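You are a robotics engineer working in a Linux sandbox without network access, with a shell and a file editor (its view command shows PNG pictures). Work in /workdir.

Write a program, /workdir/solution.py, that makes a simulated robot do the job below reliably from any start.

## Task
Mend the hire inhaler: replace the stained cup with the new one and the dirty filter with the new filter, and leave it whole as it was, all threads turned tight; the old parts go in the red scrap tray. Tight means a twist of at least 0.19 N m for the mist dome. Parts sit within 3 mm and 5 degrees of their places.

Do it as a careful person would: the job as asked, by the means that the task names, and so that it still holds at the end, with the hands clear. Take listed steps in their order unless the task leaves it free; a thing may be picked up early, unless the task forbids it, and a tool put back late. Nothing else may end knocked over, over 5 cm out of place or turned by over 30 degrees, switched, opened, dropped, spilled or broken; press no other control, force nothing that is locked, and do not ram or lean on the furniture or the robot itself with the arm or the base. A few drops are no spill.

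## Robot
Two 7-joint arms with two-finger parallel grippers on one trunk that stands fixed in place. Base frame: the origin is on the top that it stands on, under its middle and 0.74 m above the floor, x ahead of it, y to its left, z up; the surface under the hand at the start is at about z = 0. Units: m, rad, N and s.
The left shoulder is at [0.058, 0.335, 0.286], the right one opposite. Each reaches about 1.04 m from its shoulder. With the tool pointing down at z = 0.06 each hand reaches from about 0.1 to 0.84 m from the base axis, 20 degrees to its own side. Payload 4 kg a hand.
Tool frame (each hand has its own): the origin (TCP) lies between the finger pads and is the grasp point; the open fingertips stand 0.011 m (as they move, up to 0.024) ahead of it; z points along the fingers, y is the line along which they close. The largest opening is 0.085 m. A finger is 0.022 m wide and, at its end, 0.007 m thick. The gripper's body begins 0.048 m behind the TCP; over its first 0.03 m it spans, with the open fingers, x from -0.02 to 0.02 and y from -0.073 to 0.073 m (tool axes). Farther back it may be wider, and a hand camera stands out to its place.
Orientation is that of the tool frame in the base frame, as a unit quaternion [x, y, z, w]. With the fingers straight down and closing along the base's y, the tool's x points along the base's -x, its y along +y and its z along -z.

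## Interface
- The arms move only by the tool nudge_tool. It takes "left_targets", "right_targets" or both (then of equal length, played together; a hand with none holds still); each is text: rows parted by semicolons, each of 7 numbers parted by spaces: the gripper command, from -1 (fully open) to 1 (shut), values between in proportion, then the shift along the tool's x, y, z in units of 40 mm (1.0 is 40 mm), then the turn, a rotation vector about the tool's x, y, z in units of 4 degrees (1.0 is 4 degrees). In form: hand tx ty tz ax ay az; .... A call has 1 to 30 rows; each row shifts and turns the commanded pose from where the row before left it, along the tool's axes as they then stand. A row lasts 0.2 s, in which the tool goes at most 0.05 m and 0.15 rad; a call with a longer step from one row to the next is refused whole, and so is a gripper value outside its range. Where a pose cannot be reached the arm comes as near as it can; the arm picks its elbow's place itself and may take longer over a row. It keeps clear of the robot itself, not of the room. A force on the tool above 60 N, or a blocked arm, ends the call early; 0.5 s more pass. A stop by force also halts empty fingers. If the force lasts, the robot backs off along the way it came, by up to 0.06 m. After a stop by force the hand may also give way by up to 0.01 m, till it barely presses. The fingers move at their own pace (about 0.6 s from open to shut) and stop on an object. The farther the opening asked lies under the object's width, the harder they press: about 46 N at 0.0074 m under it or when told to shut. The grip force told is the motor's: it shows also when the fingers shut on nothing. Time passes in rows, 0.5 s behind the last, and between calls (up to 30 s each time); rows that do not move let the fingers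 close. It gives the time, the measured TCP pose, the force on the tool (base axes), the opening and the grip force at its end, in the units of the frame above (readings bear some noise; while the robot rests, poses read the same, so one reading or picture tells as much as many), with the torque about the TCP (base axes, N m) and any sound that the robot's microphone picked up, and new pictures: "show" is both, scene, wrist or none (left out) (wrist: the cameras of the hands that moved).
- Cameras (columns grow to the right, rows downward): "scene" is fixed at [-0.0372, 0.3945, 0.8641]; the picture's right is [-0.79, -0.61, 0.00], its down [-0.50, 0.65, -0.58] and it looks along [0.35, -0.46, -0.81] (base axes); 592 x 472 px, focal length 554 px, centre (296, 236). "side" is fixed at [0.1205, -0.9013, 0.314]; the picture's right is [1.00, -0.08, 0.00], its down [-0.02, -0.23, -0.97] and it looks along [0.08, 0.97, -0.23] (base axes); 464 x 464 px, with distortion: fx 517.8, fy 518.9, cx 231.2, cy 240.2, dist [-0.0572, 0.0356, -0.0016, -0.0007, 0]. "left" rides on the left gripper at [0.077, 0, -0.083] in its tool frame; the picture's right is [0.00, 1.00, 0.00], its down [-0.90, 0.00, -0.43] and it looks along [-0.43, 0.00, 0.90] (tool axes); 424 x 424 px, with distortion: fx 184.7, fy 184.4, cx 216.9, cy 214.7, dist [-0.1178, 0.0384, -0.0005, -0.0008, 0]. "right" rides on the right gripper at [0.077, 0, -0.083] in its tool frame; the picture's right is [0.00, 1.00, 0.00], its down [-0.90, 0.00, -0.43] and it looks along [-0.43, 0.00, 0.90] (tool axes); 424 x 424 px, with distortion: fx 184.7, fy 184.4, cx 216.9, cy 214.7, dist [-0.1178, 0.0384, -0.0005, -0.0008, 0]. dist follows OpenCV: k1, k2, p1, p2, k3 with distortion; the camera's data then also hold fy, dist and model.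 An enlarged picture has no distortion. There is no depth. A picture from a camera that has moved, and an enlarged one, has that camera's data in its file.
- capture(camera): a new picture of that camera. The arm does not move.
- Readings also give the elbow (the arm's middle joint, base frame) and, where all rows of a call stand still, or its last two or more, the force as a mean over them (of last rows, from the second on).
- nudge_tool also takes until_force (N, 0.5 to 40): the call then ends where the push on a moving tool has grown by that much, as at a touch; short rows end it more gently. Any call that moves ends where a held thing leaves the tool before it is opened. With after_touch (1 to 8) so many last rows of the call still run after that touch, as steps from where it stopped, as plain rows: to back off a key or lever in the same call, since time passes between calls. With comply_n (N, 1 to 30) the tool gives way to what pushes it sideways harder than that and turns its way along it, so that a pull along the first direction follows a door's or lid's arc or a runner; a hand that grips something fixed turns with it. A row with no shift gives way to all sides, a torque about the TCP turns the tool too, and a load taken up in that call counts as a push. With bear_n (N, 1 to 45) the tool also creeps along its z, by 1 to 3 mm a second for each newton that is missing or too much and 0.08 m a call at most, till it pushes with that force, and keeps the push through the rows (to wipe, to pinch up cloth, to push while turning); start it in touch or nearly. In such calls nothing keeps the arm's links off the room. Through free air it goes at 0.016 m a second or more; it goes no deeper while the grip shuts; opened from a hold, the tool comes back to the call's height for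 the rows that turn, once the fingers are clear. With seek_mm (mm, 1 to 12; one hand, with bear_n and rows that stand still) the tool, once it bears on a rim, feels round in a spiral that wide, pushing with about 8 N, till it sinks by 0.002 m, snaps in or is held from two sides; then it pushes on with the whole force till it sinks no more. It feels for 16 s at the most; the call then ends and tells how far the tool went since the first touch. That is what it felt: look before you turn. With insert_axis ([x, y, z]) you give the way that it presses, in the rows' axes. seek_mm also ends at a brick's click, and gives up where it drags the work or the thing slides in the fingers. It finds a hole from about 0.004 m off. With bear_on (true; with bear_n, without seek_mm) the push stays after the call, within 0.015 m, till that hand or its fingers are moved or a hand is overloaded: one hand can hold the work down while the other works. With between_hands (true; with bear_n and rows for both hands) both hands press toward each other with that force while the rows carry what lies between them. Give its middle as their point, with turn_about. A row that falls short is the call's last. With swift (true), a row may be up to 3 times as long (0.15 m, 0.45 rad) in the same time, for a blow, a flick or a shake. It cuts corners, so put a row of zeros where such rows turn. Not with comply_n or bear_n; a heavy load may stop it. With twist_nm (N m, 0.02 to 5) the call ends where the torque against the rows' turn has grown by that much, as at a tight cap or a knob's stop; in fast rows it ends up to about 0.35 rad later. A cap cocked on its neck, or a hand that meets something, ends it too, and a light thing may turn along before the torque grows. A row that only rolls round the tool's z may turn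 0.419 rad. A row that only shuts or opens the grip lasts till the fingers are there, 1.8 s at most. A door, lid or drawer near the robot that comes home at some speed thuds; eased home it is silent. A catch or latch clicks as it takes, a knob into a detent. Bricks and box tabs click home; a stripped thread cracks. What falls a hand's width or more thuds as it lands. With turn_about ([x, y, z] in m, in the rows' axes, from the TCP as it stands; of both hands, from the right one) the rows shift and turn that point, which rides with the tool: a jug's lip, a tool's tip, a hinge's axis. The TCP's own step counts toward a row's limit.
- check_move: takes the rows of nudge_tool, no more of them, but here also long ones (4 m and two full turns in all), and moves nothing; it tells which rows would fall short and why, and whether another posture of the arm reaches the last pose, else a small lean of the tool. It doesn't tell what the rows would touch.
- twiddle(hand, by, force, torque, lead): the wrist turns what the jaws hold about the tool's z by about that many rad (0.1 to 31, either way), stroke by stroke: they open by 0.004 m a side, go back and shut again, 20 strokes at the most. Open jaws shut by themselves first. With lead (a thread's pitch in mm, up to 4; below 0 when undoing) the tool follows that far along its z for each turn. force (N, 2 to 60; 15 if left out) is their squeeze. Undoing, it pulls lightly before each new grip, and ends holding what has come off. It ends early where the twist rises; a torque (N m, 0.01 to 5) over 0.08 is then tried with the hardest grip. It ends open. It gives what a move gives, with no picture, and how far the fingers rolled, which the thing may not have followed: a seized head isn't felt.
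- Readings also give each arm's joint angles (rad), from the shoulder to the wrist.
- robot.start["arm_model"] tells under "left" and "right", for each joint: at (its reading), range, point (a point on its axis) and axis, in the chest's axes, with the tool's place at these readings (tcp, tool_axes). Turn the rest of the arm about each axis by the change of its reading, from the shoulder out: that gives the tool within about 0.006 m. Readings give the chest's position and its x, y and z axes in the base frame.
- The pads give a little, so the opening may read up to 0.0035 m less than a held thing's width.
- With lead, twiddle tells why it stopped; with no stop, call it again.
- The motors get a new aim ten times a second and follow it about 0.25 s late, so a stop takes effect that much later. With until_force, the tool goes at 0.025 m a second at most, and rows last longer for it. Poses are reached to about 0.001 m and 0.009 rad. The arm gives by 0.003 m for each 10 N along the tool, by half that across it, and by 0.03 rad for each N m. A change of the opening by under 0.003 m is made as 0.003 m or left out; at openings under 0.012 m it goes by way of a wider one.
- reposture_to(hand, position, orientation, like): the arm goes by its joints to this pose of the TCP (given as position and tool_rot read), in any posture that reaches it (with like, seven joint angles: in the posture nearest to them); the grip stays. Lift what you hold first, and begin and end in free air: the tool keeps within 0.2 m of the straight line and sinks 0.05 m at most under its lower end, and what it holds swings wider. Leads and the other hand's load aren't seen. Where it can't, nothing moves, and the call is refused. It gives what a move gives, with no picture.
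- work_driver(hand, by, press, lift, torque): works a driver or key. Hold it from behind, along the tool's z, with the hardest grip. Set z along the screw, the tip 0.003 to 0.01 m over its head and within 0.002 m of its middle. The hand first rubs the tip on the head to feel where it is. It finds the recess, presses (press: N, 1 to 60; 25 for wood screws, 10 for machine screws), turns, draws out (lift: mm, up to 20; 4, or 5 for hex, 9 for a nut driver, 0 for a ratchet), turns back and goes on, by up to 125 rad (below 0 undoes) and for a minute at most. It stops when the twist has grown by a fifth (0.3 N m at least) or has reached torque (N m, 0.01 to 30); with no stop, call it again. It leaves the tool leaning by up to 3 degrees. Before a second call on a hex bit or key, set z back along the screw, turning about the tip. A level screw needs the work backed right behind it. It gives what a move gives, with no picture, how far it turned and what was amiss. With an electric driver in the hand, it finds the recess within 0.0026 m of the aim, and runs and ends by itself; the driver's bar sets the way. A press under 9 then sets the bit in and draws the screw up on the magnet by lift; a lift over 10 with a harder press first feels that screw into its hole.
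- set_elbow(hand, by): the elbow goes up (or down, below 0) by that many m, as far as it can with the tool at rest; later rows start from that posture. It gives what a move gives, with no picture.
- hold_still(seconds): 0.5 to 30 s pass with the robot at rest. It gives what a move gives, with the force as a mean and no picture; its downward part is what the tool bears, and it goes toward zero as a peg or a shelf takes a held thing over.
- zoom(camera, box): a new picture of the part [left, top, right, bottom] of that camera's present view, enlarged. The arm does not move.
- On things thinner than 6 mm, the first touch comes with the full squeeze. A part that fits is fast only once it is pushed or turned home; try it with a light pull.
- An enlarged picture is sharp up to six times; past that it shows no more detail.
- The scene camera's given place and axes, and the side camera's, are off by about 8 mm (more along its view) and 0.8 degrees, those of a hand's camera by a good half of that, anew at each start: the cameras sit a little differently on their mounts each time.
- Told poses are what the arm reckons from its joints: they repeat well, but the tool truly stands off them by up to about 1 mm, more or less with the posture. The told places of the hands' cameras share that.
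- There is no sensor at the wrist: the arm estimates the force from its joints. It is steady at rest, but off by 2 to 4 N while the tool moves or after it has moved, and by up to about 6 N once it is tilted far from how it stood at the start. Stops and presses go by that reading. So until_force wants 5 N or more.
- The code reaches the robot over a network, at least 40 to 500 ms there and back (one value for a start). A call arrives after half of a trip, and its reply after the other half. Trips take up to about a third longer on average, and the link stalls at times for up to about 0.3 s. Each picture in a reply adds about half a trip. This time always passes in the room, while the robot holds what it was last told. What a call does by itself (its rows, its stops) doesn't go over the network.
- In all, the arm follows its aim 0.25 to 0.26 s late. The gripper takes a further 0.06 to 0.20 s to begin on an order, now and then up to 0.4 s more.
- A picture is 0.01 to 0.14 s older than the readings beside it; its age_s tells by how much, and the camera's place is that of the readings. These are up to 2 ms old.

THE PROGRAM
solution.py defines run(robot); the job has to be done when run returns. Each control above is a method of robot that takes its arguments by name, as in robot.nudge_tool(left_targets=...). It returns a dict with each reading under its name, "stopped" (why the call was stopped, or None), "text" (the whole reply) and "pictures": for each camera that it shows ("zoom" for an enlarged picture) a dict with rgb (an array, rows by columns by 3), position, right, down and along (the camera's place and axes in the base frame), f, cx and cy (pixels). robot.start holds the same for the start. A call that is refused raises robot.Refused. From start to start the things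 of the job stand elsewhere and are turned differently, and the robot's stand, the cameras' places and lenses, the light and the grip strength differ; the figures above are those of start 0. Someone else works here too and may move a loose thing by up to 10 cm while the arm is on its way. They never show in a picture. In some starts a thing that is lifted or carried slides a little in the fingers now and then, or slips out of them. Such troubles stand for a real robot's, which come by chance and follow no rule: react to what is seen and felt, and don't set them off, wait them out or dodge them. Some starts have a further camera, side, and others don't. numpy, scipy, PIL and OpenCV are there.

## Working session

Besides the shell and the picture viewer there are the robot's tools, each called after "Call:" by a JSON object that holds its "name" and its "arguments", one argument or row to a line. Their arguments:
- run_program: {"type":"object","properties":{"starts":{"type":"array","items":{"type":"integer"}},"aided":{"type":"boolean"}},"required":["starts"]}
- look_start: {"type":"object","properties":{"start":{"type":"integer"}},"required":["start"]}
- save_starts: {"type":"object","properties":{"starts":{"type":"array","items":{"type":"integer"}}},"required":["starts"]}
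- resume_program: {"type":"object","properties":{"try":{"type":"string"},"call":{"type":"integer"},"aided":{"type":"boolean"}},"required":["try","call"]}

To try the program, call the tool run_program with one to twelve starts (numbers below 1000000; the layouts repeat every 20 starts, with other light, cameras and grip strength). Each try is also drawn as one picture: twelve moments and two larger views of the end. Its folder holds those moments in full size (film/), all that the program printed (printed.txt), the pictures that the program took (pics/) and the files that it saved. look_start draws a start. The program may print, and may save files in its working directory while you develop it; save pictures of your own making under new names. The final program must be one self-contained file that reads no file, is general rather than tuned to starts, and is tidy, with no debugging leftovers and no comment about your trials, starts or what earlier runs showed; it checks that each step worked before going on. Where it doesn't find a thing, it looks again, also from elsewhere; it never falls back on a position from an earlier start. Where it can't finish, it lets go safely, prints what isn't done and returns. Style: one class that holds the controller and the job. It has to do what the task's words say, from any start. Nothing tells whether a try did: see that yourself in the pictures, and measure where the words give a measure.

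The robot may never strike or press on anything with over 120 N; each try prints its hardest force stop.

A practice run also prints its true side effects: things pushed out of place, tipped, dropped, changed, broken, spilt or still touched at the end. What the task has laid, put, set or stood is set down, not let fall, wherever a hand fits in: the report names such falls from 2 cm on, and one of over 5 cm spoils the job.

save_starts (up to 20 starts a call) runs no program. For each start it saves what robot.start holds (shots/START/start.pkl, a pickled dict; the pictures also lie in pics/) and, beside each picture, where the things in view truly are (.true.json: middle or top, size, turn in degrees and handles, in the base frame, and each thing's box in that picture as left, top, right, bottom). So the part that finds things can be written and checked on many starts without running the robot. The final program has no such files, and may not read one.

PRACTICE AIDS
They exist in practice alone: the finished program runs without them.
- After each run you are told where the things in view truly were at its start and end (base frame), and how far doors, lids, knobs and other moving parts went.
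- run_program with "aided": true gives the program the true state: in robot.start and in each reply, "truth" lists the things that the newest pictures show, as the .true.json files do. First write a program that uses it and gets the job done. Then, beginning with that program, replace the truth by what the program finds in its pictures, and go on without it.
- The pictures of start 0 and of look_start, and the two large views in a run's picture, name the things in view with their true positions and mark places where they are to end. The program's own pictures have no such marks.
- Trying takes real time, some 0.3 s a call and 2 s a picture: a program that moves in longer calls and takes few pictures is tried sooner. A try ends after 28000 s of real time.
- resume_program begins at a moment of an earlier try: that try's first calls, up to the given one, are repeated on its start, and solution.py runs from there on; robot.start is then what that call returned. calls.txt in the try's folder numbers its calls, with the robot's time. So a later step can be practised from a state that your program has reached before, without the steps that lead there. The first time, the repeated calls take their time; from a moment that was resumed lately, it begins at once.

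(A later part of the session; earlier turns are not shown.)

```bash
cd /workdir && ls -la . src dev && wc -l src/* && cat src/a_geometry.py src/b_parts.py
```

```text
.:
total 96
drwxr-xr-x  9 agent agent  4096 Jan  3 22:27 .
drwxr-xr-x 22 root  root   4096 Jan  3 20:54 ..
drwxr-xr-x  2 agent agent  4096 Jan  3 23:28 dev
drwxr-xr-x  2 agent agent  4096 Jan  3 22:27 old
drwxr-xr-x  2 agent agent  4096 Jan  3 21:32 pics
drwxr-xr-x 42 agent agent  4096 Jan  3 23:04 runs
drwxr-xr-x 22 agent agent  4096 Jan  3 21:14 shots
-rw-r--r--  1 agent agent 57436 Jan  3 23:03 solution.py
drwxr-xr-x  2 agent agent  4096 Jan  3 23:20 src
drwxr-xr-x  3 agent agent  4096 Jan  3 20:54 start0

dev:
total 100
drwxr-xr-x 2 agent agent 4096 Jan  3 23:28 .
drwxr-xr-x 9 agent agent 4096 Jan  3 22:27 ..
-rw-r--r-- 1 agent agent 3480 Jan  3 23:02 aid.py
-rw-r--r-- 1 agent agent 3122 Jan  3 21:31 base.py
-rw-r--r-- 1 agent agent  911 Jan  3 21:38 exp.py
-rw-r--r-- 1 agent agent  868 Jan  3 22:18 exp2.py
-rw-r--r-- 1 agent agent 4548 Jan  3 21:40 exp_job.py
-rw-r--r-- 1 agent agent 2801 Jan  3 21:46 exp_lib.py
-rw-r--r-- 1 agent agent 2393 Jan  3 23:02 log.py
-rw-r--r-- 1 agent agent 3705 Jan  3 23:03 mock.py
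-rwxr-xr-x 1 agent agent  271 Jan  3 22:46 mock.sh
-rw-r--r-- 1 agent agent  789 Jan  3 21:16 mont.py
-rw-r--r-- 1 agent agent 1526 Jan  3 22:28 plan_test.py
-rwxr-xr-x 1 agent agent  388 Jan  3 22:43 pr.sh
-rw-r--r-- 1 agent agent 1239 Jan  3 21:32 rect.py
-rwxr-xr-x 1 agent agent  160 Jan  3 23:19 short.sh
-rw-r--r-- 1 agent agent  732 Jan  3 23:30 t.py
-rw-r--r-- 1 agent agent  999 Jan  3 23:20 t_cal.py
-rw-r--r-- 1 agent agent 1489 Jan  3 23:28 t_fit.py
-rw-r--r-- 1 agent agent 1561 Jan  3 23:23 t_map.py
-rw-r--r-- 1 agent agent 2051 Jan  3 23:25 t_opt.py
-rw-r--r-- 1 agent agent 1301 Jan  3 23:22 t_rad.py
-rw-r--r-- 1 agent agent  816 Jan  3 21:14 truth.py
-rw-r--r-- 1 agent agent 1896 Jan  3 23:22 views.py

src:
total 80
drwxr-xr-x 2 agent agent  4096 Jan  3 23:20 .
drwxr-xr-x 9 agent agent  4096 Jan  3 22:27 ..
-rw-r--r-- 1 agent agent  7867 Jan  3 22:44 a_geometry.py
-rw-r--r-- 1 agent agent  5517 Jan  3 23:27 b_parts.py
-rw-r--r-- 1 agent agent  5950 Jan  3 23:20 b_vision.py
-rw-r--r-- 1 agent agent 12701 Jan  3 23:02 c_motion.py
-rw-r--r-- 1 agent agent  4703 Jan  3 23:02 d_looking.py
-rw-r--r-- 1 agent agent 21083 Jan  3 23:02 f_job.py
  183 src/a_geometry.py
  100 src/b_parts.py
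  103 src/b_vision.py
  242 src/c_motion.py
   75 src/d_looking.py
  435 src/f_job.py
 1138 total
import re
from types import SimpleNamespace as Record

import cv2
import numpy as np
from scipy import ndimage
from scipy.optimize import least_squares
from scipy.spatial.transform import Rotation

HANDS = ("left", "right")
OTHER = {"left": "right", "right": "left"}
SIDE = {"left": 1.0, "right": -1.0}
UP = np.array([0.0, 0.0, 1.0])

# The robot's build.
SHOULDER = {hand: np.array([0.06, 0.33 * SIDE[hand], 0.286]) for hand in HANDS}
UPPER_ARM, FOREARM, WRIST_TO_TCP = 0.421, 0.314, 0.3095
WIDEST = 0.085
CAMERA_AT = np.array([0.077, 0.0, -0.083])
GIVE = 0.0003

# Changes of stance by which a route may leave its start or come to its end: plain lifts, then a spread of others.
DETOURS = np.vstack([np.outer([0, 0.02, 0.04, 0.06, 0.09, 0.12, 0.16, 0.2, 0.25], [0, 0, 0, 0, 1]),
                     np.random.default_rng(0).uniform([-0.15, -0.4, -0.6, -0.25, 0], [0.15, 0.4, 0.6, 0.25, 0.25], (70, 5))
                     * np.linspace([0.3, 0.3, 0, 0, 1], 1, 70)])

# The inhaler's build. Its own x axis runs from the dome to the filter cap.
BODY_HALF = np.array([0.105, 0.065, 0.025])
BODY_TOP = 0.05
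WELL_AT = np.array([-0.045, 0.005, 0.0])
SOCKET_AT = np.array([0.060, 0.005, 0.0])
NECK_TOP, SOCKET_TOP = 0.074, 0.064
HOLD_AT = np.array([0.018, 0.005, BODY_TOP])
THREAD_LEAD, THREAD_ANGLE, TIGHT = 0.003 / (2 * np.pi), 3 * np.pi, 0.19
TRAY_HALF = np.array([0.075, 0.055, 0.014])
TRAY_FLOOR = 0.004
LEAFLET_HALF_WIDTH, LEAFLET_LENGTH, LEAFLET_DEPTH = 0.21, 0.30, 0.193
LEAFLET_LEAN = np.radians(28.0)


def wrap(angle):
    return (angle + np.pi) % (2 * np.pi) - np.pi


def length(vectors):
    return np.linalg.norm(vectors, axis=-1)


def unit(vectors):
    return vectors / np.maximum(length(vectors), 1e-9)[..., None]


def dot(a, b):
    return np.sum(a * b, axis=-1)


def pairs(first, second):
    return [values.ravel() for values in np.meshgrid(first, second)]


def heading(yaw):
    return np.stack([np.cos(yaw), np.sin(yaw), np.zeros_like(yaw)], -1)


def to_local(frame, points):
    return (points - frame.at) @ Rotation.from_euler("z", frame.yaw).as_matrix()


def to_base(frame, points):
    return frame.at + points @ Rotation.from_euler("z", frame.yaw).as_matrix().T


def tool_axes(yaw, lean):
    """Tool axes (as columns) with the camera on the side `yaw` and the wrist leaning to that side."""
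    yaw, lean = np.broadcast_arrays(np.asarray(yaw, float), np.asarray(lean, float))
    sin, cos = np.sin(lean)[..., None], np.cos(lean)[..., None]
    x, z = cos * heading(yaw) - sin * UP, -sin * heading(yaw) - cos * UP
    return np.stack([x, np.cross(z, x), z], -1)


def yaw_and_lean(axes):
    yaw = np.arctan2(axes[0, 1], -axes[1, 1])
    return yaw, np.arctan2(-axes[:, 2] @ heading(yaw), -axes[2, 2])


def bearing_of(hand, point):
    return np.arctan2(point[..., 1] - SHOULDER[hand][1], point[..., 0] - SHOULDER[hand][0])


def rest_pose(hand):
    bearing = np.float64(0.55 * SIDE[hand])
    return SHOULDER[hand] * [1, 1, 0] + 0.42 * heading(bearing) + 0.34 * UP, tool_axes(bearing, 0.0)


def stance_of(hand, tcp, axes):
    """A pose as the wrist's distance and bearing from the shoulder, the hand's roll and lean, and the TCP's height."""
    wrist, (yaw, lean) = tcp - WRIST_TO_TCP * axes[:, 2], yaw_and_lean(axes)
    bearing = bearing_of(hand, wrist)
    return np.array([length((wrist - SHOULDER[hand])[:2]), bearing, wrap(yaw - bearing), lean, tcp[2]])


def pose_of(hand, stances):
    out, bearing, roll, lean, height = np.moveaxis(stances, -1, 0)
    axes = tool_axes(bearing + roll, lean)
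    tcps = SHOULDER[hand] + out[..., None] * heading(bearing) + WRIST_TO_TCP * axes[..., 2]
    tcps[..., 2] = height
    return tcps, axes


def tip_reach(opening):
    """How far the fingertips stand ahead of the TCP."""
    return np.interp(opening, [0.0, 0.017, 0.035, 0.055, 0.07, WIDEST], [0.024, 0.0243, 0.0232, 0.0202, 0.0164, 0.011])


def hand_balls(opening):
    """The hand as balls in the tool frame: rows of x, y, z and radius."""
    half, tip = opening / 2, tip_reach(opening)
    balls = [(0, 0, z, 0.042) for z in (-0.125, -0.15, -0.175, -0.2, -0.225)]
    balls += [(0, 0, z, 0.056) for z in (-0.27, -0.31)]
    balls += [(0.081, 0, -0.1, 0.022), (0.052, 0, -0.118, 0.014), (-0.042, 0, -0.095, 0.021), (-0.042, 0, -0.11, 0.021)]
    balls += [(0.06, y, -0.152, 0.021) for y in (-0.03, 0, 0.03)]
    balls += [(0, 0, -0.066, 0.018)]
    for side in (-1, 1):
        balls += [(0, side * 0.026, -0.08, 0.02), (0, side * (0.008 + half / 2), (tip - 0.115) / 2, 0.006)]
        balls += [(x, side * (half + 0.0035), tip - 0.0035, 0.0035) for x in (-0.008, 0, 0.008)]
        balls += [(x, side * (half + 0.007), tip - back, 0.007) for x in (-0.005, 0.005) for back in (0.012, 0.022, 0.032)]
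        low, high = np.array([half + 0.024, tip - 0.051]), np.array([0.054 + 0.25 * half, -0.062 - 0.6 * half])
        for y, z in ((half + 0.01, tip - 0.045), low, (low + high) / 2, high):
            balls += [(x, side * y, z, 0.01) for x in (-0.009, 0.009)]
    return np.array(balls)


def elbow_up(hand, tcp, axes):
    """The arm's posture with the elbow on top, for one pose or many, and how much room its joints have left."""
    wrist = tcp - WRIST_TO_TCP * axes[..., 2]
    span = wrist - SHOULDER[hand]
    reach = np.clip(length(span), 0.12, UPPER_ARM + FOREARM - 1e-4)
    bearing = np.arctan2(span[..., 1], span[..., 0])
    shoulder = np.arctan2(length(span[..., :2]), span[..., 2]) - np.arccos(
        (UPPER_ARM ** 2 + reach ** 2 - FOREARM ** 2) / (2 * UPPER_ARM * reach))
    bend = np.arccos((reach ** 2 - UPPER_ARM ** 2 - FOREARM ** 2) / (2 * UPPER_ARM * FOREARM))
    out, across = heading(bearing), heading(bearing + np.pi / 2)
    elbow = SHOULDER[hand] + UPPER_ARM * (np.sin(shoulder)[..., None] * out + np.cos(shoulder)[..., None] * UP)
    forearm = unit(wrist - elbow)
    hinge = unit(np.cross(forearm, axes[..., 2]))
    twist = np.arctan2(dot(np.cross(across, hinge), forearm), dot(across, hinge))
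    flex = np.arccos(np.clip(dot(forearm, axes[..., 2]), -1, 1))
    roll = np.arctan2(-dot(hinge, axes[..., 0]), -dot(hinge, axes[..., 1]))
    side = SIDE[hand]
    joints = np.stack([-side * bearing, shoulder, 0 * bend, bend, side * twist, flex, side * roll], -1)
    room = np.min([(length(span) - 0.25) * 5, (0.728 - length(span)) * 5, 1.98 - flex, (2.85 - abs(roll)) / 2,
                   (1.9 - abs(twist)) / 2, 2.4 - abs(bearing)], axis=0)
    return Record(joints=joints, room=room, elbow=elbow, wrist=wrist, bearing=bearing)


def box_gap(points, half):
    beyond = np.abs(points) - half
    return length(np.maximum(beyond, 0)) + np.minimum(beyond.max(-1), 0)


def cylinder_gap(points, foot, axis, radius, low, high):
    along = (points - foot) @ axis
    out = length(points - foot - along[..., None] * axis)
    return box_gap(np.stack([out, along - (low + high) / 2], -1), np.array([radius, (high - low) / 2]))


def rod_gap(points, start, end, radius):
    share = np.clip((points - start) @ (end - start) / dot(end - start, end - start), 0, 1)
    return length(points - start - share[..., None] * (end - start)) - radius


def trunk_gap(points):
    """Distance to the fixed parts of the robot: the post with its plate, and the feet of the arms."""
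    gaps = [cylinder_gap(points, np.zeros(3), UP, 0.048, 0, 0.09),
            box_gap(points - [-0.022, 0, 0.099], np.array([0.098, 0.028, 0.01])),
            rod_gap(points, np.array([0, 0, 0.1]), np.array([-0.24, 0, 1.0]), 0.025)]
    return np.min(gaps + [cylinder_gap(points, SHOULDER[hand], UP, 0.052, -0.3, 0.0) for hand in HANDS], axis=0)


def arm_gap(points, hand, tcp, axes, elbow):
    wrist = tcp - WRIST_TO_TCP * axes[:, 2]
    return np.min([rod_gap(points, SHOULDER[hand], elbow, 0.075), rod_gap(points, elbow, wrist, 0.07),
                   rod_gap(points, wrist, tcp - 0.07 * axes[:, 2], 0.1)], axis=0)


DOME, CAP, OLD_CUP, NEW_CUP, OLD_FILTER, NEW_FILTER, WELL, SOCKET = (
    "mist dome", "filter cap", "stained cup", "new cup", "dirty filter", "new filter", "cup's well", "filter's socket")

# The round things, measured from the foot along the axis. Solids: radius, lowest and highest level.
# Rings: radius, level, whether seen from the side, and from which end they are seen. Tips: the level of the
# fingertips in a grip. Shut: the opening asked for it. Sits: the foot's height in its seat. Mouth: where it enters.
CUP = dict(radius=0.018, height=0.038, solids=[(0.0177, 0, 0.038)],
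           rings=[(0.0178, 0.038, 1, 1), (0.0162, 0.038, 0, 1), (0.0174, 0.0025, 1, -1)],
           tips=0.0245, shut=0.031, seat=WELL, sits=0.052, mouth=0.074)
FILTER = dict(radius=0.0085, height=0.028, solids=[(0.0085, 0, 0.028)], rings=[(0.0085, 0.028, 1, 1), (0.0085, 0, 1, -1)],
              tips=0.0145, shut=0.009, seat=SOCKET, sits=0.052, mouth=0.064)
BUILD = {
    DOME: Record(radius=0.0285, height=0.084, solids=[(0.028, 0, 0.044), (0.0129, 0.044, 0.084)],
                 rings=[(0.0144, 0.084, 1, 1), (0.0108, 0.0845, 0, 1), (0.0128, 0.045, 1, 0), (0.028, 0.016, 1, 0), (0.0285, 0.001, 1, -1)],
                 tips=0.020, shut=0.0, seat=WELL, sits=0.062, mouth=0.09),
    CAP: Record(radius=0.017, height=0.031, solids=[(0.017, 0, 0.031)],
                rings=[(0.0168, 0.031, 1, 1), (0.0168, 0.001, 1, -1), (0.014, 0, 0, -1)],
                tips=0.005, shut=0.0, seat=SOCKET, sits=0.055, mouth=0.08),
    OLD_CUP: Record(**CUP), NEW_CUP: Record(**CUP), OLD_FILTER: Record(**FILTER), NEW_FILTER: Record(**FILTER),
    WELL: Record(at=np.array([-0.045, 0.005, 0]), radius=0.03, height=0.074, solids=[(0.0298, 0.05, 0.062), (0.0245, 0.062, 0.074)],
                 rings=[(0.0298, 0.0625, 1, 1), (0.024, 0.075, 1, 1), (0.0187, 0.072, 0, 1)]),
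    SOCKET: Record(at=np.array([0.06, 0.005, 0]), radius=0.019, height=0.064, solids=[(0.0188, 0.05, 0.055), (0.0135, 0.055, 0.064)],
                   rings=[(0.019, 0.055, 1, 1), (0.0135, 0.062, 1, 1), (0.012, 0.064, 1, 1), (0.0101, 0.064, 0, 1)]),
}
YAWS = np.radians(np.arange(-180.0, 180.0, 10.0))


def rim(axis, count):
    """Unit vectors all round an axis."""
    first = unit(np.cross(axis, [1.0, 0, 0] if abs(axis[0]) < 0.8 else [0, 1.0, 0]))
    angles = np.linspace(0, 2 * np.pi, count, endpoint=False)[:, None]
    return np.cos(angles) * first + np.sin(angles) * np.cross(axis, first)


def middle(part):
    return part.foot + BUILD[part.name].solids[0][2] / 2 * part.axis


def upright(part):
    return part.axis[2] > np.cos(0.2)


def roomy(name):
    """The opening with which the jaws pass round a part."""
    return 2 * BUILD[name].radius + 0.013


def in_tool(part, tcp, axes):
    """A part's pose in the tool frame, once the jaws have centred it."""
    return Record(name=part.name, foot=(part.foot - tcp) @ axes * [1, 0, 1], axis=unit(part.axis @ axes * [1, 0, 1]))


def in_room(load, tcp, axes):
    return Record(name=load.name, foot=tcp + axes @ load.foot, axis=axes @ load.axis)


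def load_balls(load):
    """Points on a held part, as balls without a radius."""
    points = [load.foot + height * load.axis + radius * rim(load.axis, 12)
              for radius, *heights in BUILD[load.name].solids for height in heights]
    return np.pad(np.vstack(points + [load.foot]), ((0, 0), (0, 1)))


def grips(part, most_lean, deep=False):
    """Tool poses that hold a part across its axis: by its upper end, as its seat needs, or else deep."""
    build, leans = BUILD[part.name], np.radians(np.arange(-most_lean, most_lean + 1, 5.0))
    standing = abs(part.axis[2]) > np.cos(0.2)
    yaws, leans = pairs(YAWS if standing else np.arctan2(part.axis[1], part.axis[0]) + np.array([0, np.pi]), leans)
    lowest = part.foot + build.tips * part.axis
    if part.axis[2] < 0.5 or (deep and part.name != DOME):
        lowest = middle(part) - min(0.011, build.radius - 0.002) * UP
    axes = tool_axes(yaws, leans)
    pads = lowest + (0.009 * abs(np.sin(leans)) + 0.007 * np.cos(leans))[:, None] * UP
    return pads - (tip_reach(2 * build.radius) - 0.007) * axes[:, :, 2], axes, leans


def placings(load, point, erect=True):
    """Tool poses that rest a held part on a point: as near upright as the wrist allows, or else as it comes."""
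    leans = wrap(np.arctan2(-load.axis[0], -load.axis[2]) + np.pi / 2 * np.array([0, 1, -1, 2]))
    lean = leans[abs(leans) < 1.1][0] if erect else leans[abs(leans).argmin()]
    axes = tool_axes(YAWS, lean)
    hang = (load_balls(load)[:, :3] @ axes[0, 2]).min()
    return point - (axes @ middle(load)) * [1, 1, 0] - hang * UP, axes


def paced(tcps, axes, most=None):
    """Spaces the poses of a route anew, one for each row, with an easy start and end."""
    turns = Rotation.from_matrix(axes)
    steps = turns[:-1].inv() * turns[1:]
    clock = np.append(0, np.cumsum(np.maximum(length(np.diff(tcps, axis=0)) / 0.03, steps.magnitude() / 0.13) + 1e-6))
    ease = min(1.0, clock[-1] / 2)
    clock = clock + np.minimum(clock, ease) + np.maximum(clock - clock[-1] + ease, 0)
    count = min(int(clock[-1]) + 1, most or np.inf)
    places = np.interp(np.linspace(0, clock[-1], count + 1)[1:], clock, np.arange(len(clock)))
    before = np.minimum(places.astype(int), len(clock) - 2)
    shares = (places - before)[:, None]
    return (tcps[before] + shares * (tcps[before + 1] - tcps[before]),
            (turns[before] * Rotation.from_rotvec(shares * steps[before].as_rotvec())).as_matrix())
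```

```bash
cd /workdir && cat src/b_vision.py src/c_motion.py
```

```text
def project(view, points):
    """Picture coordinates of points, with the middle of the first pixel at (0, 0)."""
    local = (points - view.position) @ view.axes
    x, y = np.moveaxis(local[..., :2] / np.maximum(local[..., 2:], 0.01), -1, 0)
    k1, k2, p1, p2, k3 = view.dist
    square = np.minimum(x * x + y * y, 4.0)
    scale = 1 + square * (k1 + square * (k2 + square * k3))
    bent = [x * scale + 2 * p1 * x * y + p2 * (square + 2 * x * x), y * scale + p1 * (square + 2 * y * y) + 2 * p2 * x * y]
    return view.centre + view.focal * np.stack(bent, -1) - 0.5


def remount(view, error):
    """Puts a view's camera off its told place by a shift and a turn, both in its own axes."""
    position, axes = view.told
    view.position, view.axes = position + axes @ error[:3], axes @ Rotation.from_rotvec(error[3:]).as_matrix()
    return view


def edge_field(rgb):
    """Each pixel's edge as a vector at twice the angle of its normal, and near unit length where the edge is clear."""
    image = cv2.GaussianBlur(np.log(rgb.astype(np.float32) + 20), (0, 0), 1.2)
    grey = image.mean(-1, keepdims=True)
    down, right = np.gradient(np.dstack([grey, 1.5 * (image - grey)]), axis=(0, 1))
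    field = ((right + 1j * down) ** 2).sum(-1)
    field *= (abs(field) / 0.02 ** 2) ** 0.15 / (abs(field) + 0.004 ** 2)
    return np.dstack([field.real, field.imag]).astype(np.float32)


def sample(image, pixels):
    """An image's values at picture coordinates, and 0 outside it."""
    grid = pixels.reshape(-1, pixels.shape[-2], 2).astype(np.float32)
    return cv2.remap(image, grid, None, cv2.INTER_LINEAR).reshape(pixels.shape[:-1] + image.shape[2:])


def outline(build, feet, axes, eye):
    """Short strokes along the edges of a round thing in many poses: their middles, and their spans (0 if hidden)."""
    along = dot(eye - feet, axes)[:, None]
    toward = eye - feet - along * axes
    away, toward = length(toward)[:, None], unit(toward)[:, None]
    feet, axes, across = feet[:, None], axes[:, None], np.cross(axes[:, None], toward)
    angles = np.linspace(-np.pi, np.pi, 40, endpoint=False)[:, None]
    middles, spans = [], []
    for radius, level, side, end in build.rings:
        seen = (side * (away * np.cos(angles.T) - radius) > 0) | (end * (along - level) > 0)
        middles.append(feet + level * axes + radius * (np.cos(angles) * toward + np.sin(angles) * across))
        spans.append(seen[..., None] * 2 * np.pi * radius / len(angles) * (np.cos(angles) * across - np.sin(angles) * toward))
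    for radius, low, high in build.solids:
        cos = np.minimum(radius / away, 1)[..., None]
        for side in (-1, 1):
            middles.append(feet + np.linspace(low, high, 17)[1::2, None] * axes + radius * (cos * toward + side * np.sqrt(1 - cos ** 2) * across))
            spans.append(np.repeat((cos < 1) * (high - low) / 8 * axes, 8, axis=1))
    return np.concatenate(middles, 1), np.concatenate(spans, 1)


def edge_match(view, field, build, feet, axes):
    """For each pose of a round thing, the share of its outline that runs along edges of the picture."""
    middles, spans = outline(build, feet, axes, view.position)
    pixels = project(view, middles)
    right, down = np.moveaxis(project(view, middles + 0.01 * spans) - pixels, -1, 0)
    sizes = np.hypot(right, down) + 1e-9
    normals = np.stack([down ** 2 - right ** 2, -2 * right * down], -1) / sizes[..., None]
    return dot(sample(field, pixels), normals).sum(1) / sizes.sum(1)


def fit(views, guesses, reach, swing=0.0, normal=None):
    """The pose near some guesses that suits the views best. With a normal, it only slides and turns in that plane."""
    build, chance = BUILD[guesses[0].name], np.random.default_rng(0)
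    fields = [edge_field(view.rgb) for view in views]
    axes = np.array([guess.axis for guess in guesses])
    centres = np.array([guess.foot for guess in guesses]) + build.height / 2 * axes
    about = np.eye(3) if normal is None else np.outer(normal, normal)
    within = np.eye(3) if normal is None else np.eye(3) - about
    count, turning = 2400, swing > 0
    for blur in np.geomspace(0.0016, 0.0001, 9):
        centres, axes = (np.repeat(values, count // len(values), axis=0) for values in (centres, axes))
        centres = centres + chance.uniform(-reach, reach, centres.shape) @ within
        axes = Rotation.from_rotvec(chance.uniform(-swing, swing, axes.shape) @ about).apply(axes)
        feet = centres - build.height / 2 * axes
        blurs = [blur * view.focal[0] / length(centres[0] - view.position) for view in views]
        matches = np.mean([edge_match(view, cv2.GaussianBlur(field, (0, 0), pixels), build, feet, axes)
                           for view, field, pixels in zip(views, fields, blurs)], axis=0)
        best = np.argsort(-matches)[:30]
        centres, axes = centres[best], axes[best]
        count, reach, swing = 600, 1.5 * blur, turning * 3 * blur / build.height
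    return Record(name=guesses[0].name, foot=feet[best[0]], axis=axes[0], match=matches[best[0]])


def mount_error(views, sightings):
    """The camera's error that makes the views agree on where some things stand, those places, and the misses left."""
    heights = np.array([top[2] for top in sightings[0]])

    def misses(unknown):
        tops = np.column_stack([unknown[6:].reshape(-1, 2), heights])
        return np.array([(project(remount(view, unknown[:6]), tops) - seen) * length(tops - view.position)[:, None] / view.focal
                         for view, seen in zip(views, pixels)])

    pixels = [project(view, np.array(tops)) for view, tops in zip(views, sightings)]
    first = np.append(np.zeros(6), np.median(sightings, axis=0)[:, :2])
    best = least_squares(lambda unknown: np.append(misses(unknown) / 0.0004, unknown[:6] / np.repeat([0.005, 0.008], 3)),
                         first, loss="soft_l1", x_scale=0.001).x
    return best[:6], best[6:].reshape(-1, 2), length(misses(best))


class InhalerMender:
    """Drives the two arms and does the repair. A step that goes wrong raises RuntimeError and is begun anew."""

    def __init__(self, robot):
        self.robot = robot
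        self.readings = dict(robot.start)
        self.sounds = []
        self.asked = {hand: WIDEST for hand in HANDS}
        self.aim = {hand: (self.tcp(hand), self.axes(hand)) for hand in HANDS}
        self.held = {hand: None for hand in HANDS}
        self.mount_error = {hand: np.zeros(6) for hand in HANDS}
        self.parts = {}
        self.seated = {DOME, CAP, OLD_CUP, OLD_FILTER}
        self.inhaler = self.tray = self.clutter = self.last_seen = None

    # ---- Talking to the robot ----

    def call(self, control, **arguments):
        try:
            reply = getattr(self.robot, control)(**arguments)
        except self.robot.Refused as refusal:
            raise RuntimeError(f"the robot refused {control}: {refusal}") from refusal
        self.readings.update(reply)
        self.sounds += re.findall("snap|pop", " ".join(re.findall("heard:.*", reply["text"])))
        return reply

    def tcp(self, hand):
        return np.array(self.readings[hand + "_position"])

    def axes(self, hand):
        return Rotation.from_quat(self.readings[hand + "_tool_rot"]).as_matrix()

    def opening(self, hand):
        return self.readings[hand + "_opening"]

    def force(self, hand):
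        return np.array(self.readings[hand + "_ft_force"])

    def twist(self, hand):
        return self.readings[hand + "_torque"][2]

    def empty(self, hand):
        return self.opening(hand) < self.asked[hand] + 0.002

    def rows(self, hand, tcps, axes):
        """The rows that lead from the commanded pose through the given poses."""
        grip = np.clip(1 - 2 * self.asked[hand] / WIDEST, -1, 1)
        rows, (last_tcp, last_axes) = [], self.aim[hand]
        for tcp, turned in zip(tcps, axes):
            shift = (tcp - last_tcp) @ last_axes / 0.04
            turn = Rotation.from_matrix(last_axes.T @ turned).as_rotvec(degrees=True) / 4
            rows.append(" ".join(f"{value:.5f}" for value in (grip, *shift, *turn)))
            last_tcp, last_axes = tcp, turned
        return rows

    def reckon(self, hand, place_trust=1.0, turn_trust=1.0):
        """Draws the reckoned command toward the measured pose, which scatters round it by half a millimetre."""
        tcp, axes = self.aim[hand]
        turn = Rotation.from_matrix(axes.T @ self.axes(hand)).as_rotvec()
        self.aim[hand] = tcp + place_trust * (self.tcp(hand) - tcp), axes @ Rotation.from_rotvec(turn_trust * turn).as_matrix()

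    def follow(self, hand, tcps, axes, **options):
        """Goes through poses, one to a row, and tells whether it got to the last."""
        rows, way, stopped = self.rows(hand, tcps, axes), tcps[-1] - self.aim[hand][0], False
        while rows and not stopped:
            reply = self.call("nudge_tool", **{hand + "_targets": ";".join(rows[:30])}, **options)
            rows, stopped = rows[30:], reply["stopped"] or "out of reach" in reply["text"]
        self.aim[hand] = tcps[-1], axes[-1]
        if stopped and "on the row's line" in reply["text"] and "until_force" in options:
            self.aim[hand] = tcps[-1] + dot(self.tcp(hand) - tcps[-1], unit(way)) * unit(way), axes[-1]
        elif stopped or "bear_n" in options:
            self.reckon(hand)
        elif length(self.force(hand)) < 4 or length(way) > 0.025:
            self.reckon(hand, np.clip(length(way) / 0.3, 0.3, 0.7), 0.25)
        self.check_hold(hand)
        return not stopped

    def check_hold(self, hand):
        load = self.held[hand]
        if load and self.empty(hand):
            self.held[hand] = None
            self.last_seen = middle(in_room(load, self.tcp(hand), self.axes(hand)))
            raise RuntimeError(f"the {load.name} slipped out of the fingers")

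    def in_reach(self, hand, tcps, axes):
        rows = ";".join(self.rows(hand, tcps, axes))
        return "fall short" not in self.call("check_move", **{hand + "_targets": rows})["text"]

    def line(self, hand, tcp, axes=None, step=0.02):
        start, start_axes = self.aim[hand]
        turn = np.zeros(3) if axes is None else Rotation.from_matrix(start_axes.T @ axes).as_rotvec()
        count = int(max(length(tcp - start) / step, length(turn) / 0.12) - 1e-6) + 1
        shares = np.arange(1, count + 1)[:, None] / count
        return start + shares * (tcp - start), start_axes @ Rotation.from_rotvec(shares * turn).as_matrix()

    def move(self, hand, tcp, axes=None, step=0.02, **options):
        return self.follow(hand, *self.line(hand, tcp, axes, step), **options)

    def rise(self, hand, by, step=0.02, **options):
        return self.move(hand, self.aim[hand][0] + by * UP, None, step, **options)

    def stay(self, hand, rows, **options):
        tcp, axes = self.aim[hand]
        return self.follow(hand, [tcp] * rows, [axes] * rows, **options)

    def set_jaws(self, hand, opening):
        self.asked[hand] = opening
        self.stay(hand, 1)

    def gives_way(self, hand, force):
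        """Pulls up (or pushes down, below 0) with about that force, and tells whether the hand moved."""
        before, (tcp, axes) = self.tcp(hand)[2], self.aim[hand]
        self.move(hand, np.append(tcp[:2], before + force * GIVE), axes, 0.002)
        return abs(self.tcp(hand)[2] - before) > 0.45 * abs(force) * GIVE

    def ease(self, hand):
        """Takes the push or pull off the hand."""
        self.move(hand, np.append(self.aim[hand][0][:2], self.tcp(hand)[2]), step=0.002)

    def lower(self, hand, height, push=7):
        """Feels its way straight down to a height, and tells how far above it the hand was held up."""
        for _ in range(4):
            arrived = self.move(hand, np.append(self.aim[hand][0][:2], height), step=0.004, until_force=push)
            if arrived or self.tcp(hand)[2] < height + 0.0035 or not self.gives_way(hand, -push - 4):
                break
        self.ease(hand)
        return self.tcp(hand)[2] - height

    # ---- Keeping clear ----

    def gap(self, hand, points, ignore=()):
        """Distance from points to the nearest thing that this hand could meet."""
        other = OTHER[hand]
        gaps = [trunk_gap(points) - 0.004, arm_gap(points, other, *rest_pose(other), elbow_up(other, *rest_pose(other)).elbow)]
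        if "table" not in ignore:
            gaps.append(points[..., 2] + 0.003)
        if "other arm" not in ignore:
            gaps.append(arm_gap(points, other, self.tcp(other), self.axes(other), np.array(self.readings[other + "_elbow"])))
        if self.inhaler and "inhaler" not in ignore:
            gaps.append(box_gap(to_local(self.inhaler, points) - BODY_HALF[2] * UP, BODY_HALF - 0.004) - 0.004)
        if self.inhaler and "seats" not in ignore:
            local = to_local(self.inhaler, points)
            gaps += [cylinder_gap(local, WELL_AT, UP, 0.029, 0, NECK_TOP), cylinder_gap(local, SOCKET_AT, UP, 0.017, 0, SOCKET_TOP)]
        if self.tray:
            local = to_local(self.tray, points) - TRAY_HALF[2] * UP
            gaps.append(np.maximum(box_gap(local, TRAY_HALF), -box_gap(local[..., :2], TRAY_HALF[:2] - 0.006)))
        if self.clutter:
            gaps.append(self.clutter_gap(points))
        for name, part in self.parts.items():
            if name not in ignore:
                gaps += [cylinder_gap(points, part.foot, part.axis, *solid) for solid in BUILD[name].solids]
        return np.min(gaps, axis=0)

    def clearance(self, hand, tcps, axes, opening, load=None, ignore=()):
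        """The free space round the hand, its load and the forearm, for each of some poses."""
        balls = hand_balls(opening)
        if load:
            balls = np.vstack([balls, load_balls(load)])
        points = tcps[:, None] + np.einsum("nij,bj->nbi", axes, balls[:, :3])
        arm = elbow_up(hand, tcps, axes)
        forearm = arm.wrist[:, None] + np.array([0.25, 0.5, 0.75, 1.0])[:, None] * (arm.elbow - arm.wrist)[:, None]
        radii = np.append(balls[:, 3], [0.055] * 4)
        return (self.gap(hand, np.concatenate([points, forearm], 1), ignore) - radii).min(1)

    def own_clearance(self, hand, tcps, axes):
        return self.clearance(hand, tcps, axes, max(self.opening(hand), self.asked[hand]), self.held[hand])

    def awkwardness(self, hand, tcps, axes, opening, ignore=()):
        """A cost for working at each of some poses, infinite where the hand doesn't fit or reach."""
        stops = (tcps, tcps + 0.05 * UP)
        free = np.minimum(*(self.clearance(hand, stop, axes, opening, None, (*ignore, "other arm")) for stop in stops))
        low, high = (elbow_up(hand, stop, axes) for stop in stops)
        room = np.minimum(low.room, high.room)
        cost = (100 * np.maximum(0.02 - free, 0) + 3 * np.maximum(0.3 - room, 0)
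                + 4 * np.maximum(length((tcps - SHOULDER[hand])[:, :2]) - 0.5, 0)
                + 2 * np.arccos(np.minimum(-axes[:, 2, 2], 1)) + 0.05 * abs(low.joints[:, 6]))
        return np.where((free > 0.002) & (room > 0), cost, np.inf)

    def clear_routes(self, hand, tcp, axes):
        """Routes by way of two stops that touch nothing: the short and roomy ones first, then the narrow ones."""
        ends = np.array([stance_of(hand, self.tcp(hand), self.axes(hand)), stance_of(hand, tcp, axes)])
        rolled = -SIDE[hand] * self.readings[hand + "_joint angles"][6]
        ends[0, 2] = rolled + wrap(ends[0, 2] - rolled)
        end_tcps, end_axes = pose_of(hand, ends)
        end_free = self.own_clearance(hand, end_tcps, end_axes) - 0.002
        least_room = min(0.0, *elbow_up(hand, end_tcps, end_axes).room - 0.01)

        def passable(start, end, count, wanted):
            tcps, turned = pose_of(hand, np.linspace(start, end, count))
            wanted = np.minimum(wanted, (end_free + 0.1 * length(tcps[:, None] - end_tcps)).min(1))
            return elbow_up(hand, tcps, turned).room.min() > least_room and all(self.own_clearance(hand, tcps, turned) > wanted)

        stops = ends[:, None] + DETOURS
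        leaving, arriving = pose_of(hand, stops)[0]
        leg, lowest = leaving[:, None] - arriving, np.minimum.outer(leaving[:, 2], arriving[:, 2])
        detours = abs(DETOURS) @ [2, 1, 0.2, 0.5, 1]
        for wanted in (0.018, 0.005):
            costs = length(leg) + np.add.outer(detours, detours) + 20 * length(leg[..., :2]) * np.maximum(0.15 - lowest, 0)
            for _ in range(200):
                first, last = np.unravel_index(costs.argmin(), costs.shape)
                stances = np.array([ends[0], stops[0, first], stops[1, last], ends[1]])
                if costs[first, last] == np.inf:
                    break
                costs[first] += 0.02 if passable(*stances[:2], 12, wanted) else np.inf
                costs[:, last] += 0.02 if passable(*stances[2:], 12, wanted) else np.inf
                if costs[first, last] < np.inf and passable(*stances[1:3], 40, wanted):
                    tcps, turned = pose_of(hand, np.linspace(stances[:-1], stances[1:], 30, axis=1).reshape(-1, 5))
                    tcps[0], turned[0], tcps[-1], turned[-1] = *self.aim[hand], tcp, axes
                    yield tcps, turned
                costs[first, last] = np.inf

    def travel(self, hand, tcp, axes):
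        """Takes the hand to a pose by a clear route; where none is in reach, it raises the elbow and tries again."""
        for _ in range(3):
            for _, (tcps, turned) in zip(range(8), self.clear_routes(hand, tcp, axes)):
                if self.in_reach(hand, *paced(tcps, turned, 30)):
                    if self.follow(hand, *paced(tcps, turned)):
                        return
                    break
            self.call("set_elbow", hand=hand, by=0.2)
            self.reckon(hand)
        raise RuntimeError(f"the {hand} hand finds no clear way")

    def unfold(self, hand):
        """Brings the arm, high over everything, to its rest pose with the elbow on top."""
        tcp, axes = rest_pose(hand)
        self.rise(hand, 0.37 - self.tcp(hand)[2], 0.04)
        self.call("reposture_to", hand=hand, position=(tcp + 0.03 * UP).tolist(),
                  orientation=Rotation.from_matrix(axes).as_quat().tolist(), like=elbow_up(hand, tcp, axes).joints.tolist())
        self.reckon(hand)
        self.move(hand, tcp, axes)

    def resting(self, hand):
        return length(self.tcp(hand) - rest_pose(hand)[0]) < 0.04

    def withdraw(self, hand):
        if not self.resting(hand):
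            self.travel(hand, *rest_pose(hand))
            if abs(self.readings[hand + "_joint angles"][2]) > 0.35:
                self.unfold(hand)
```

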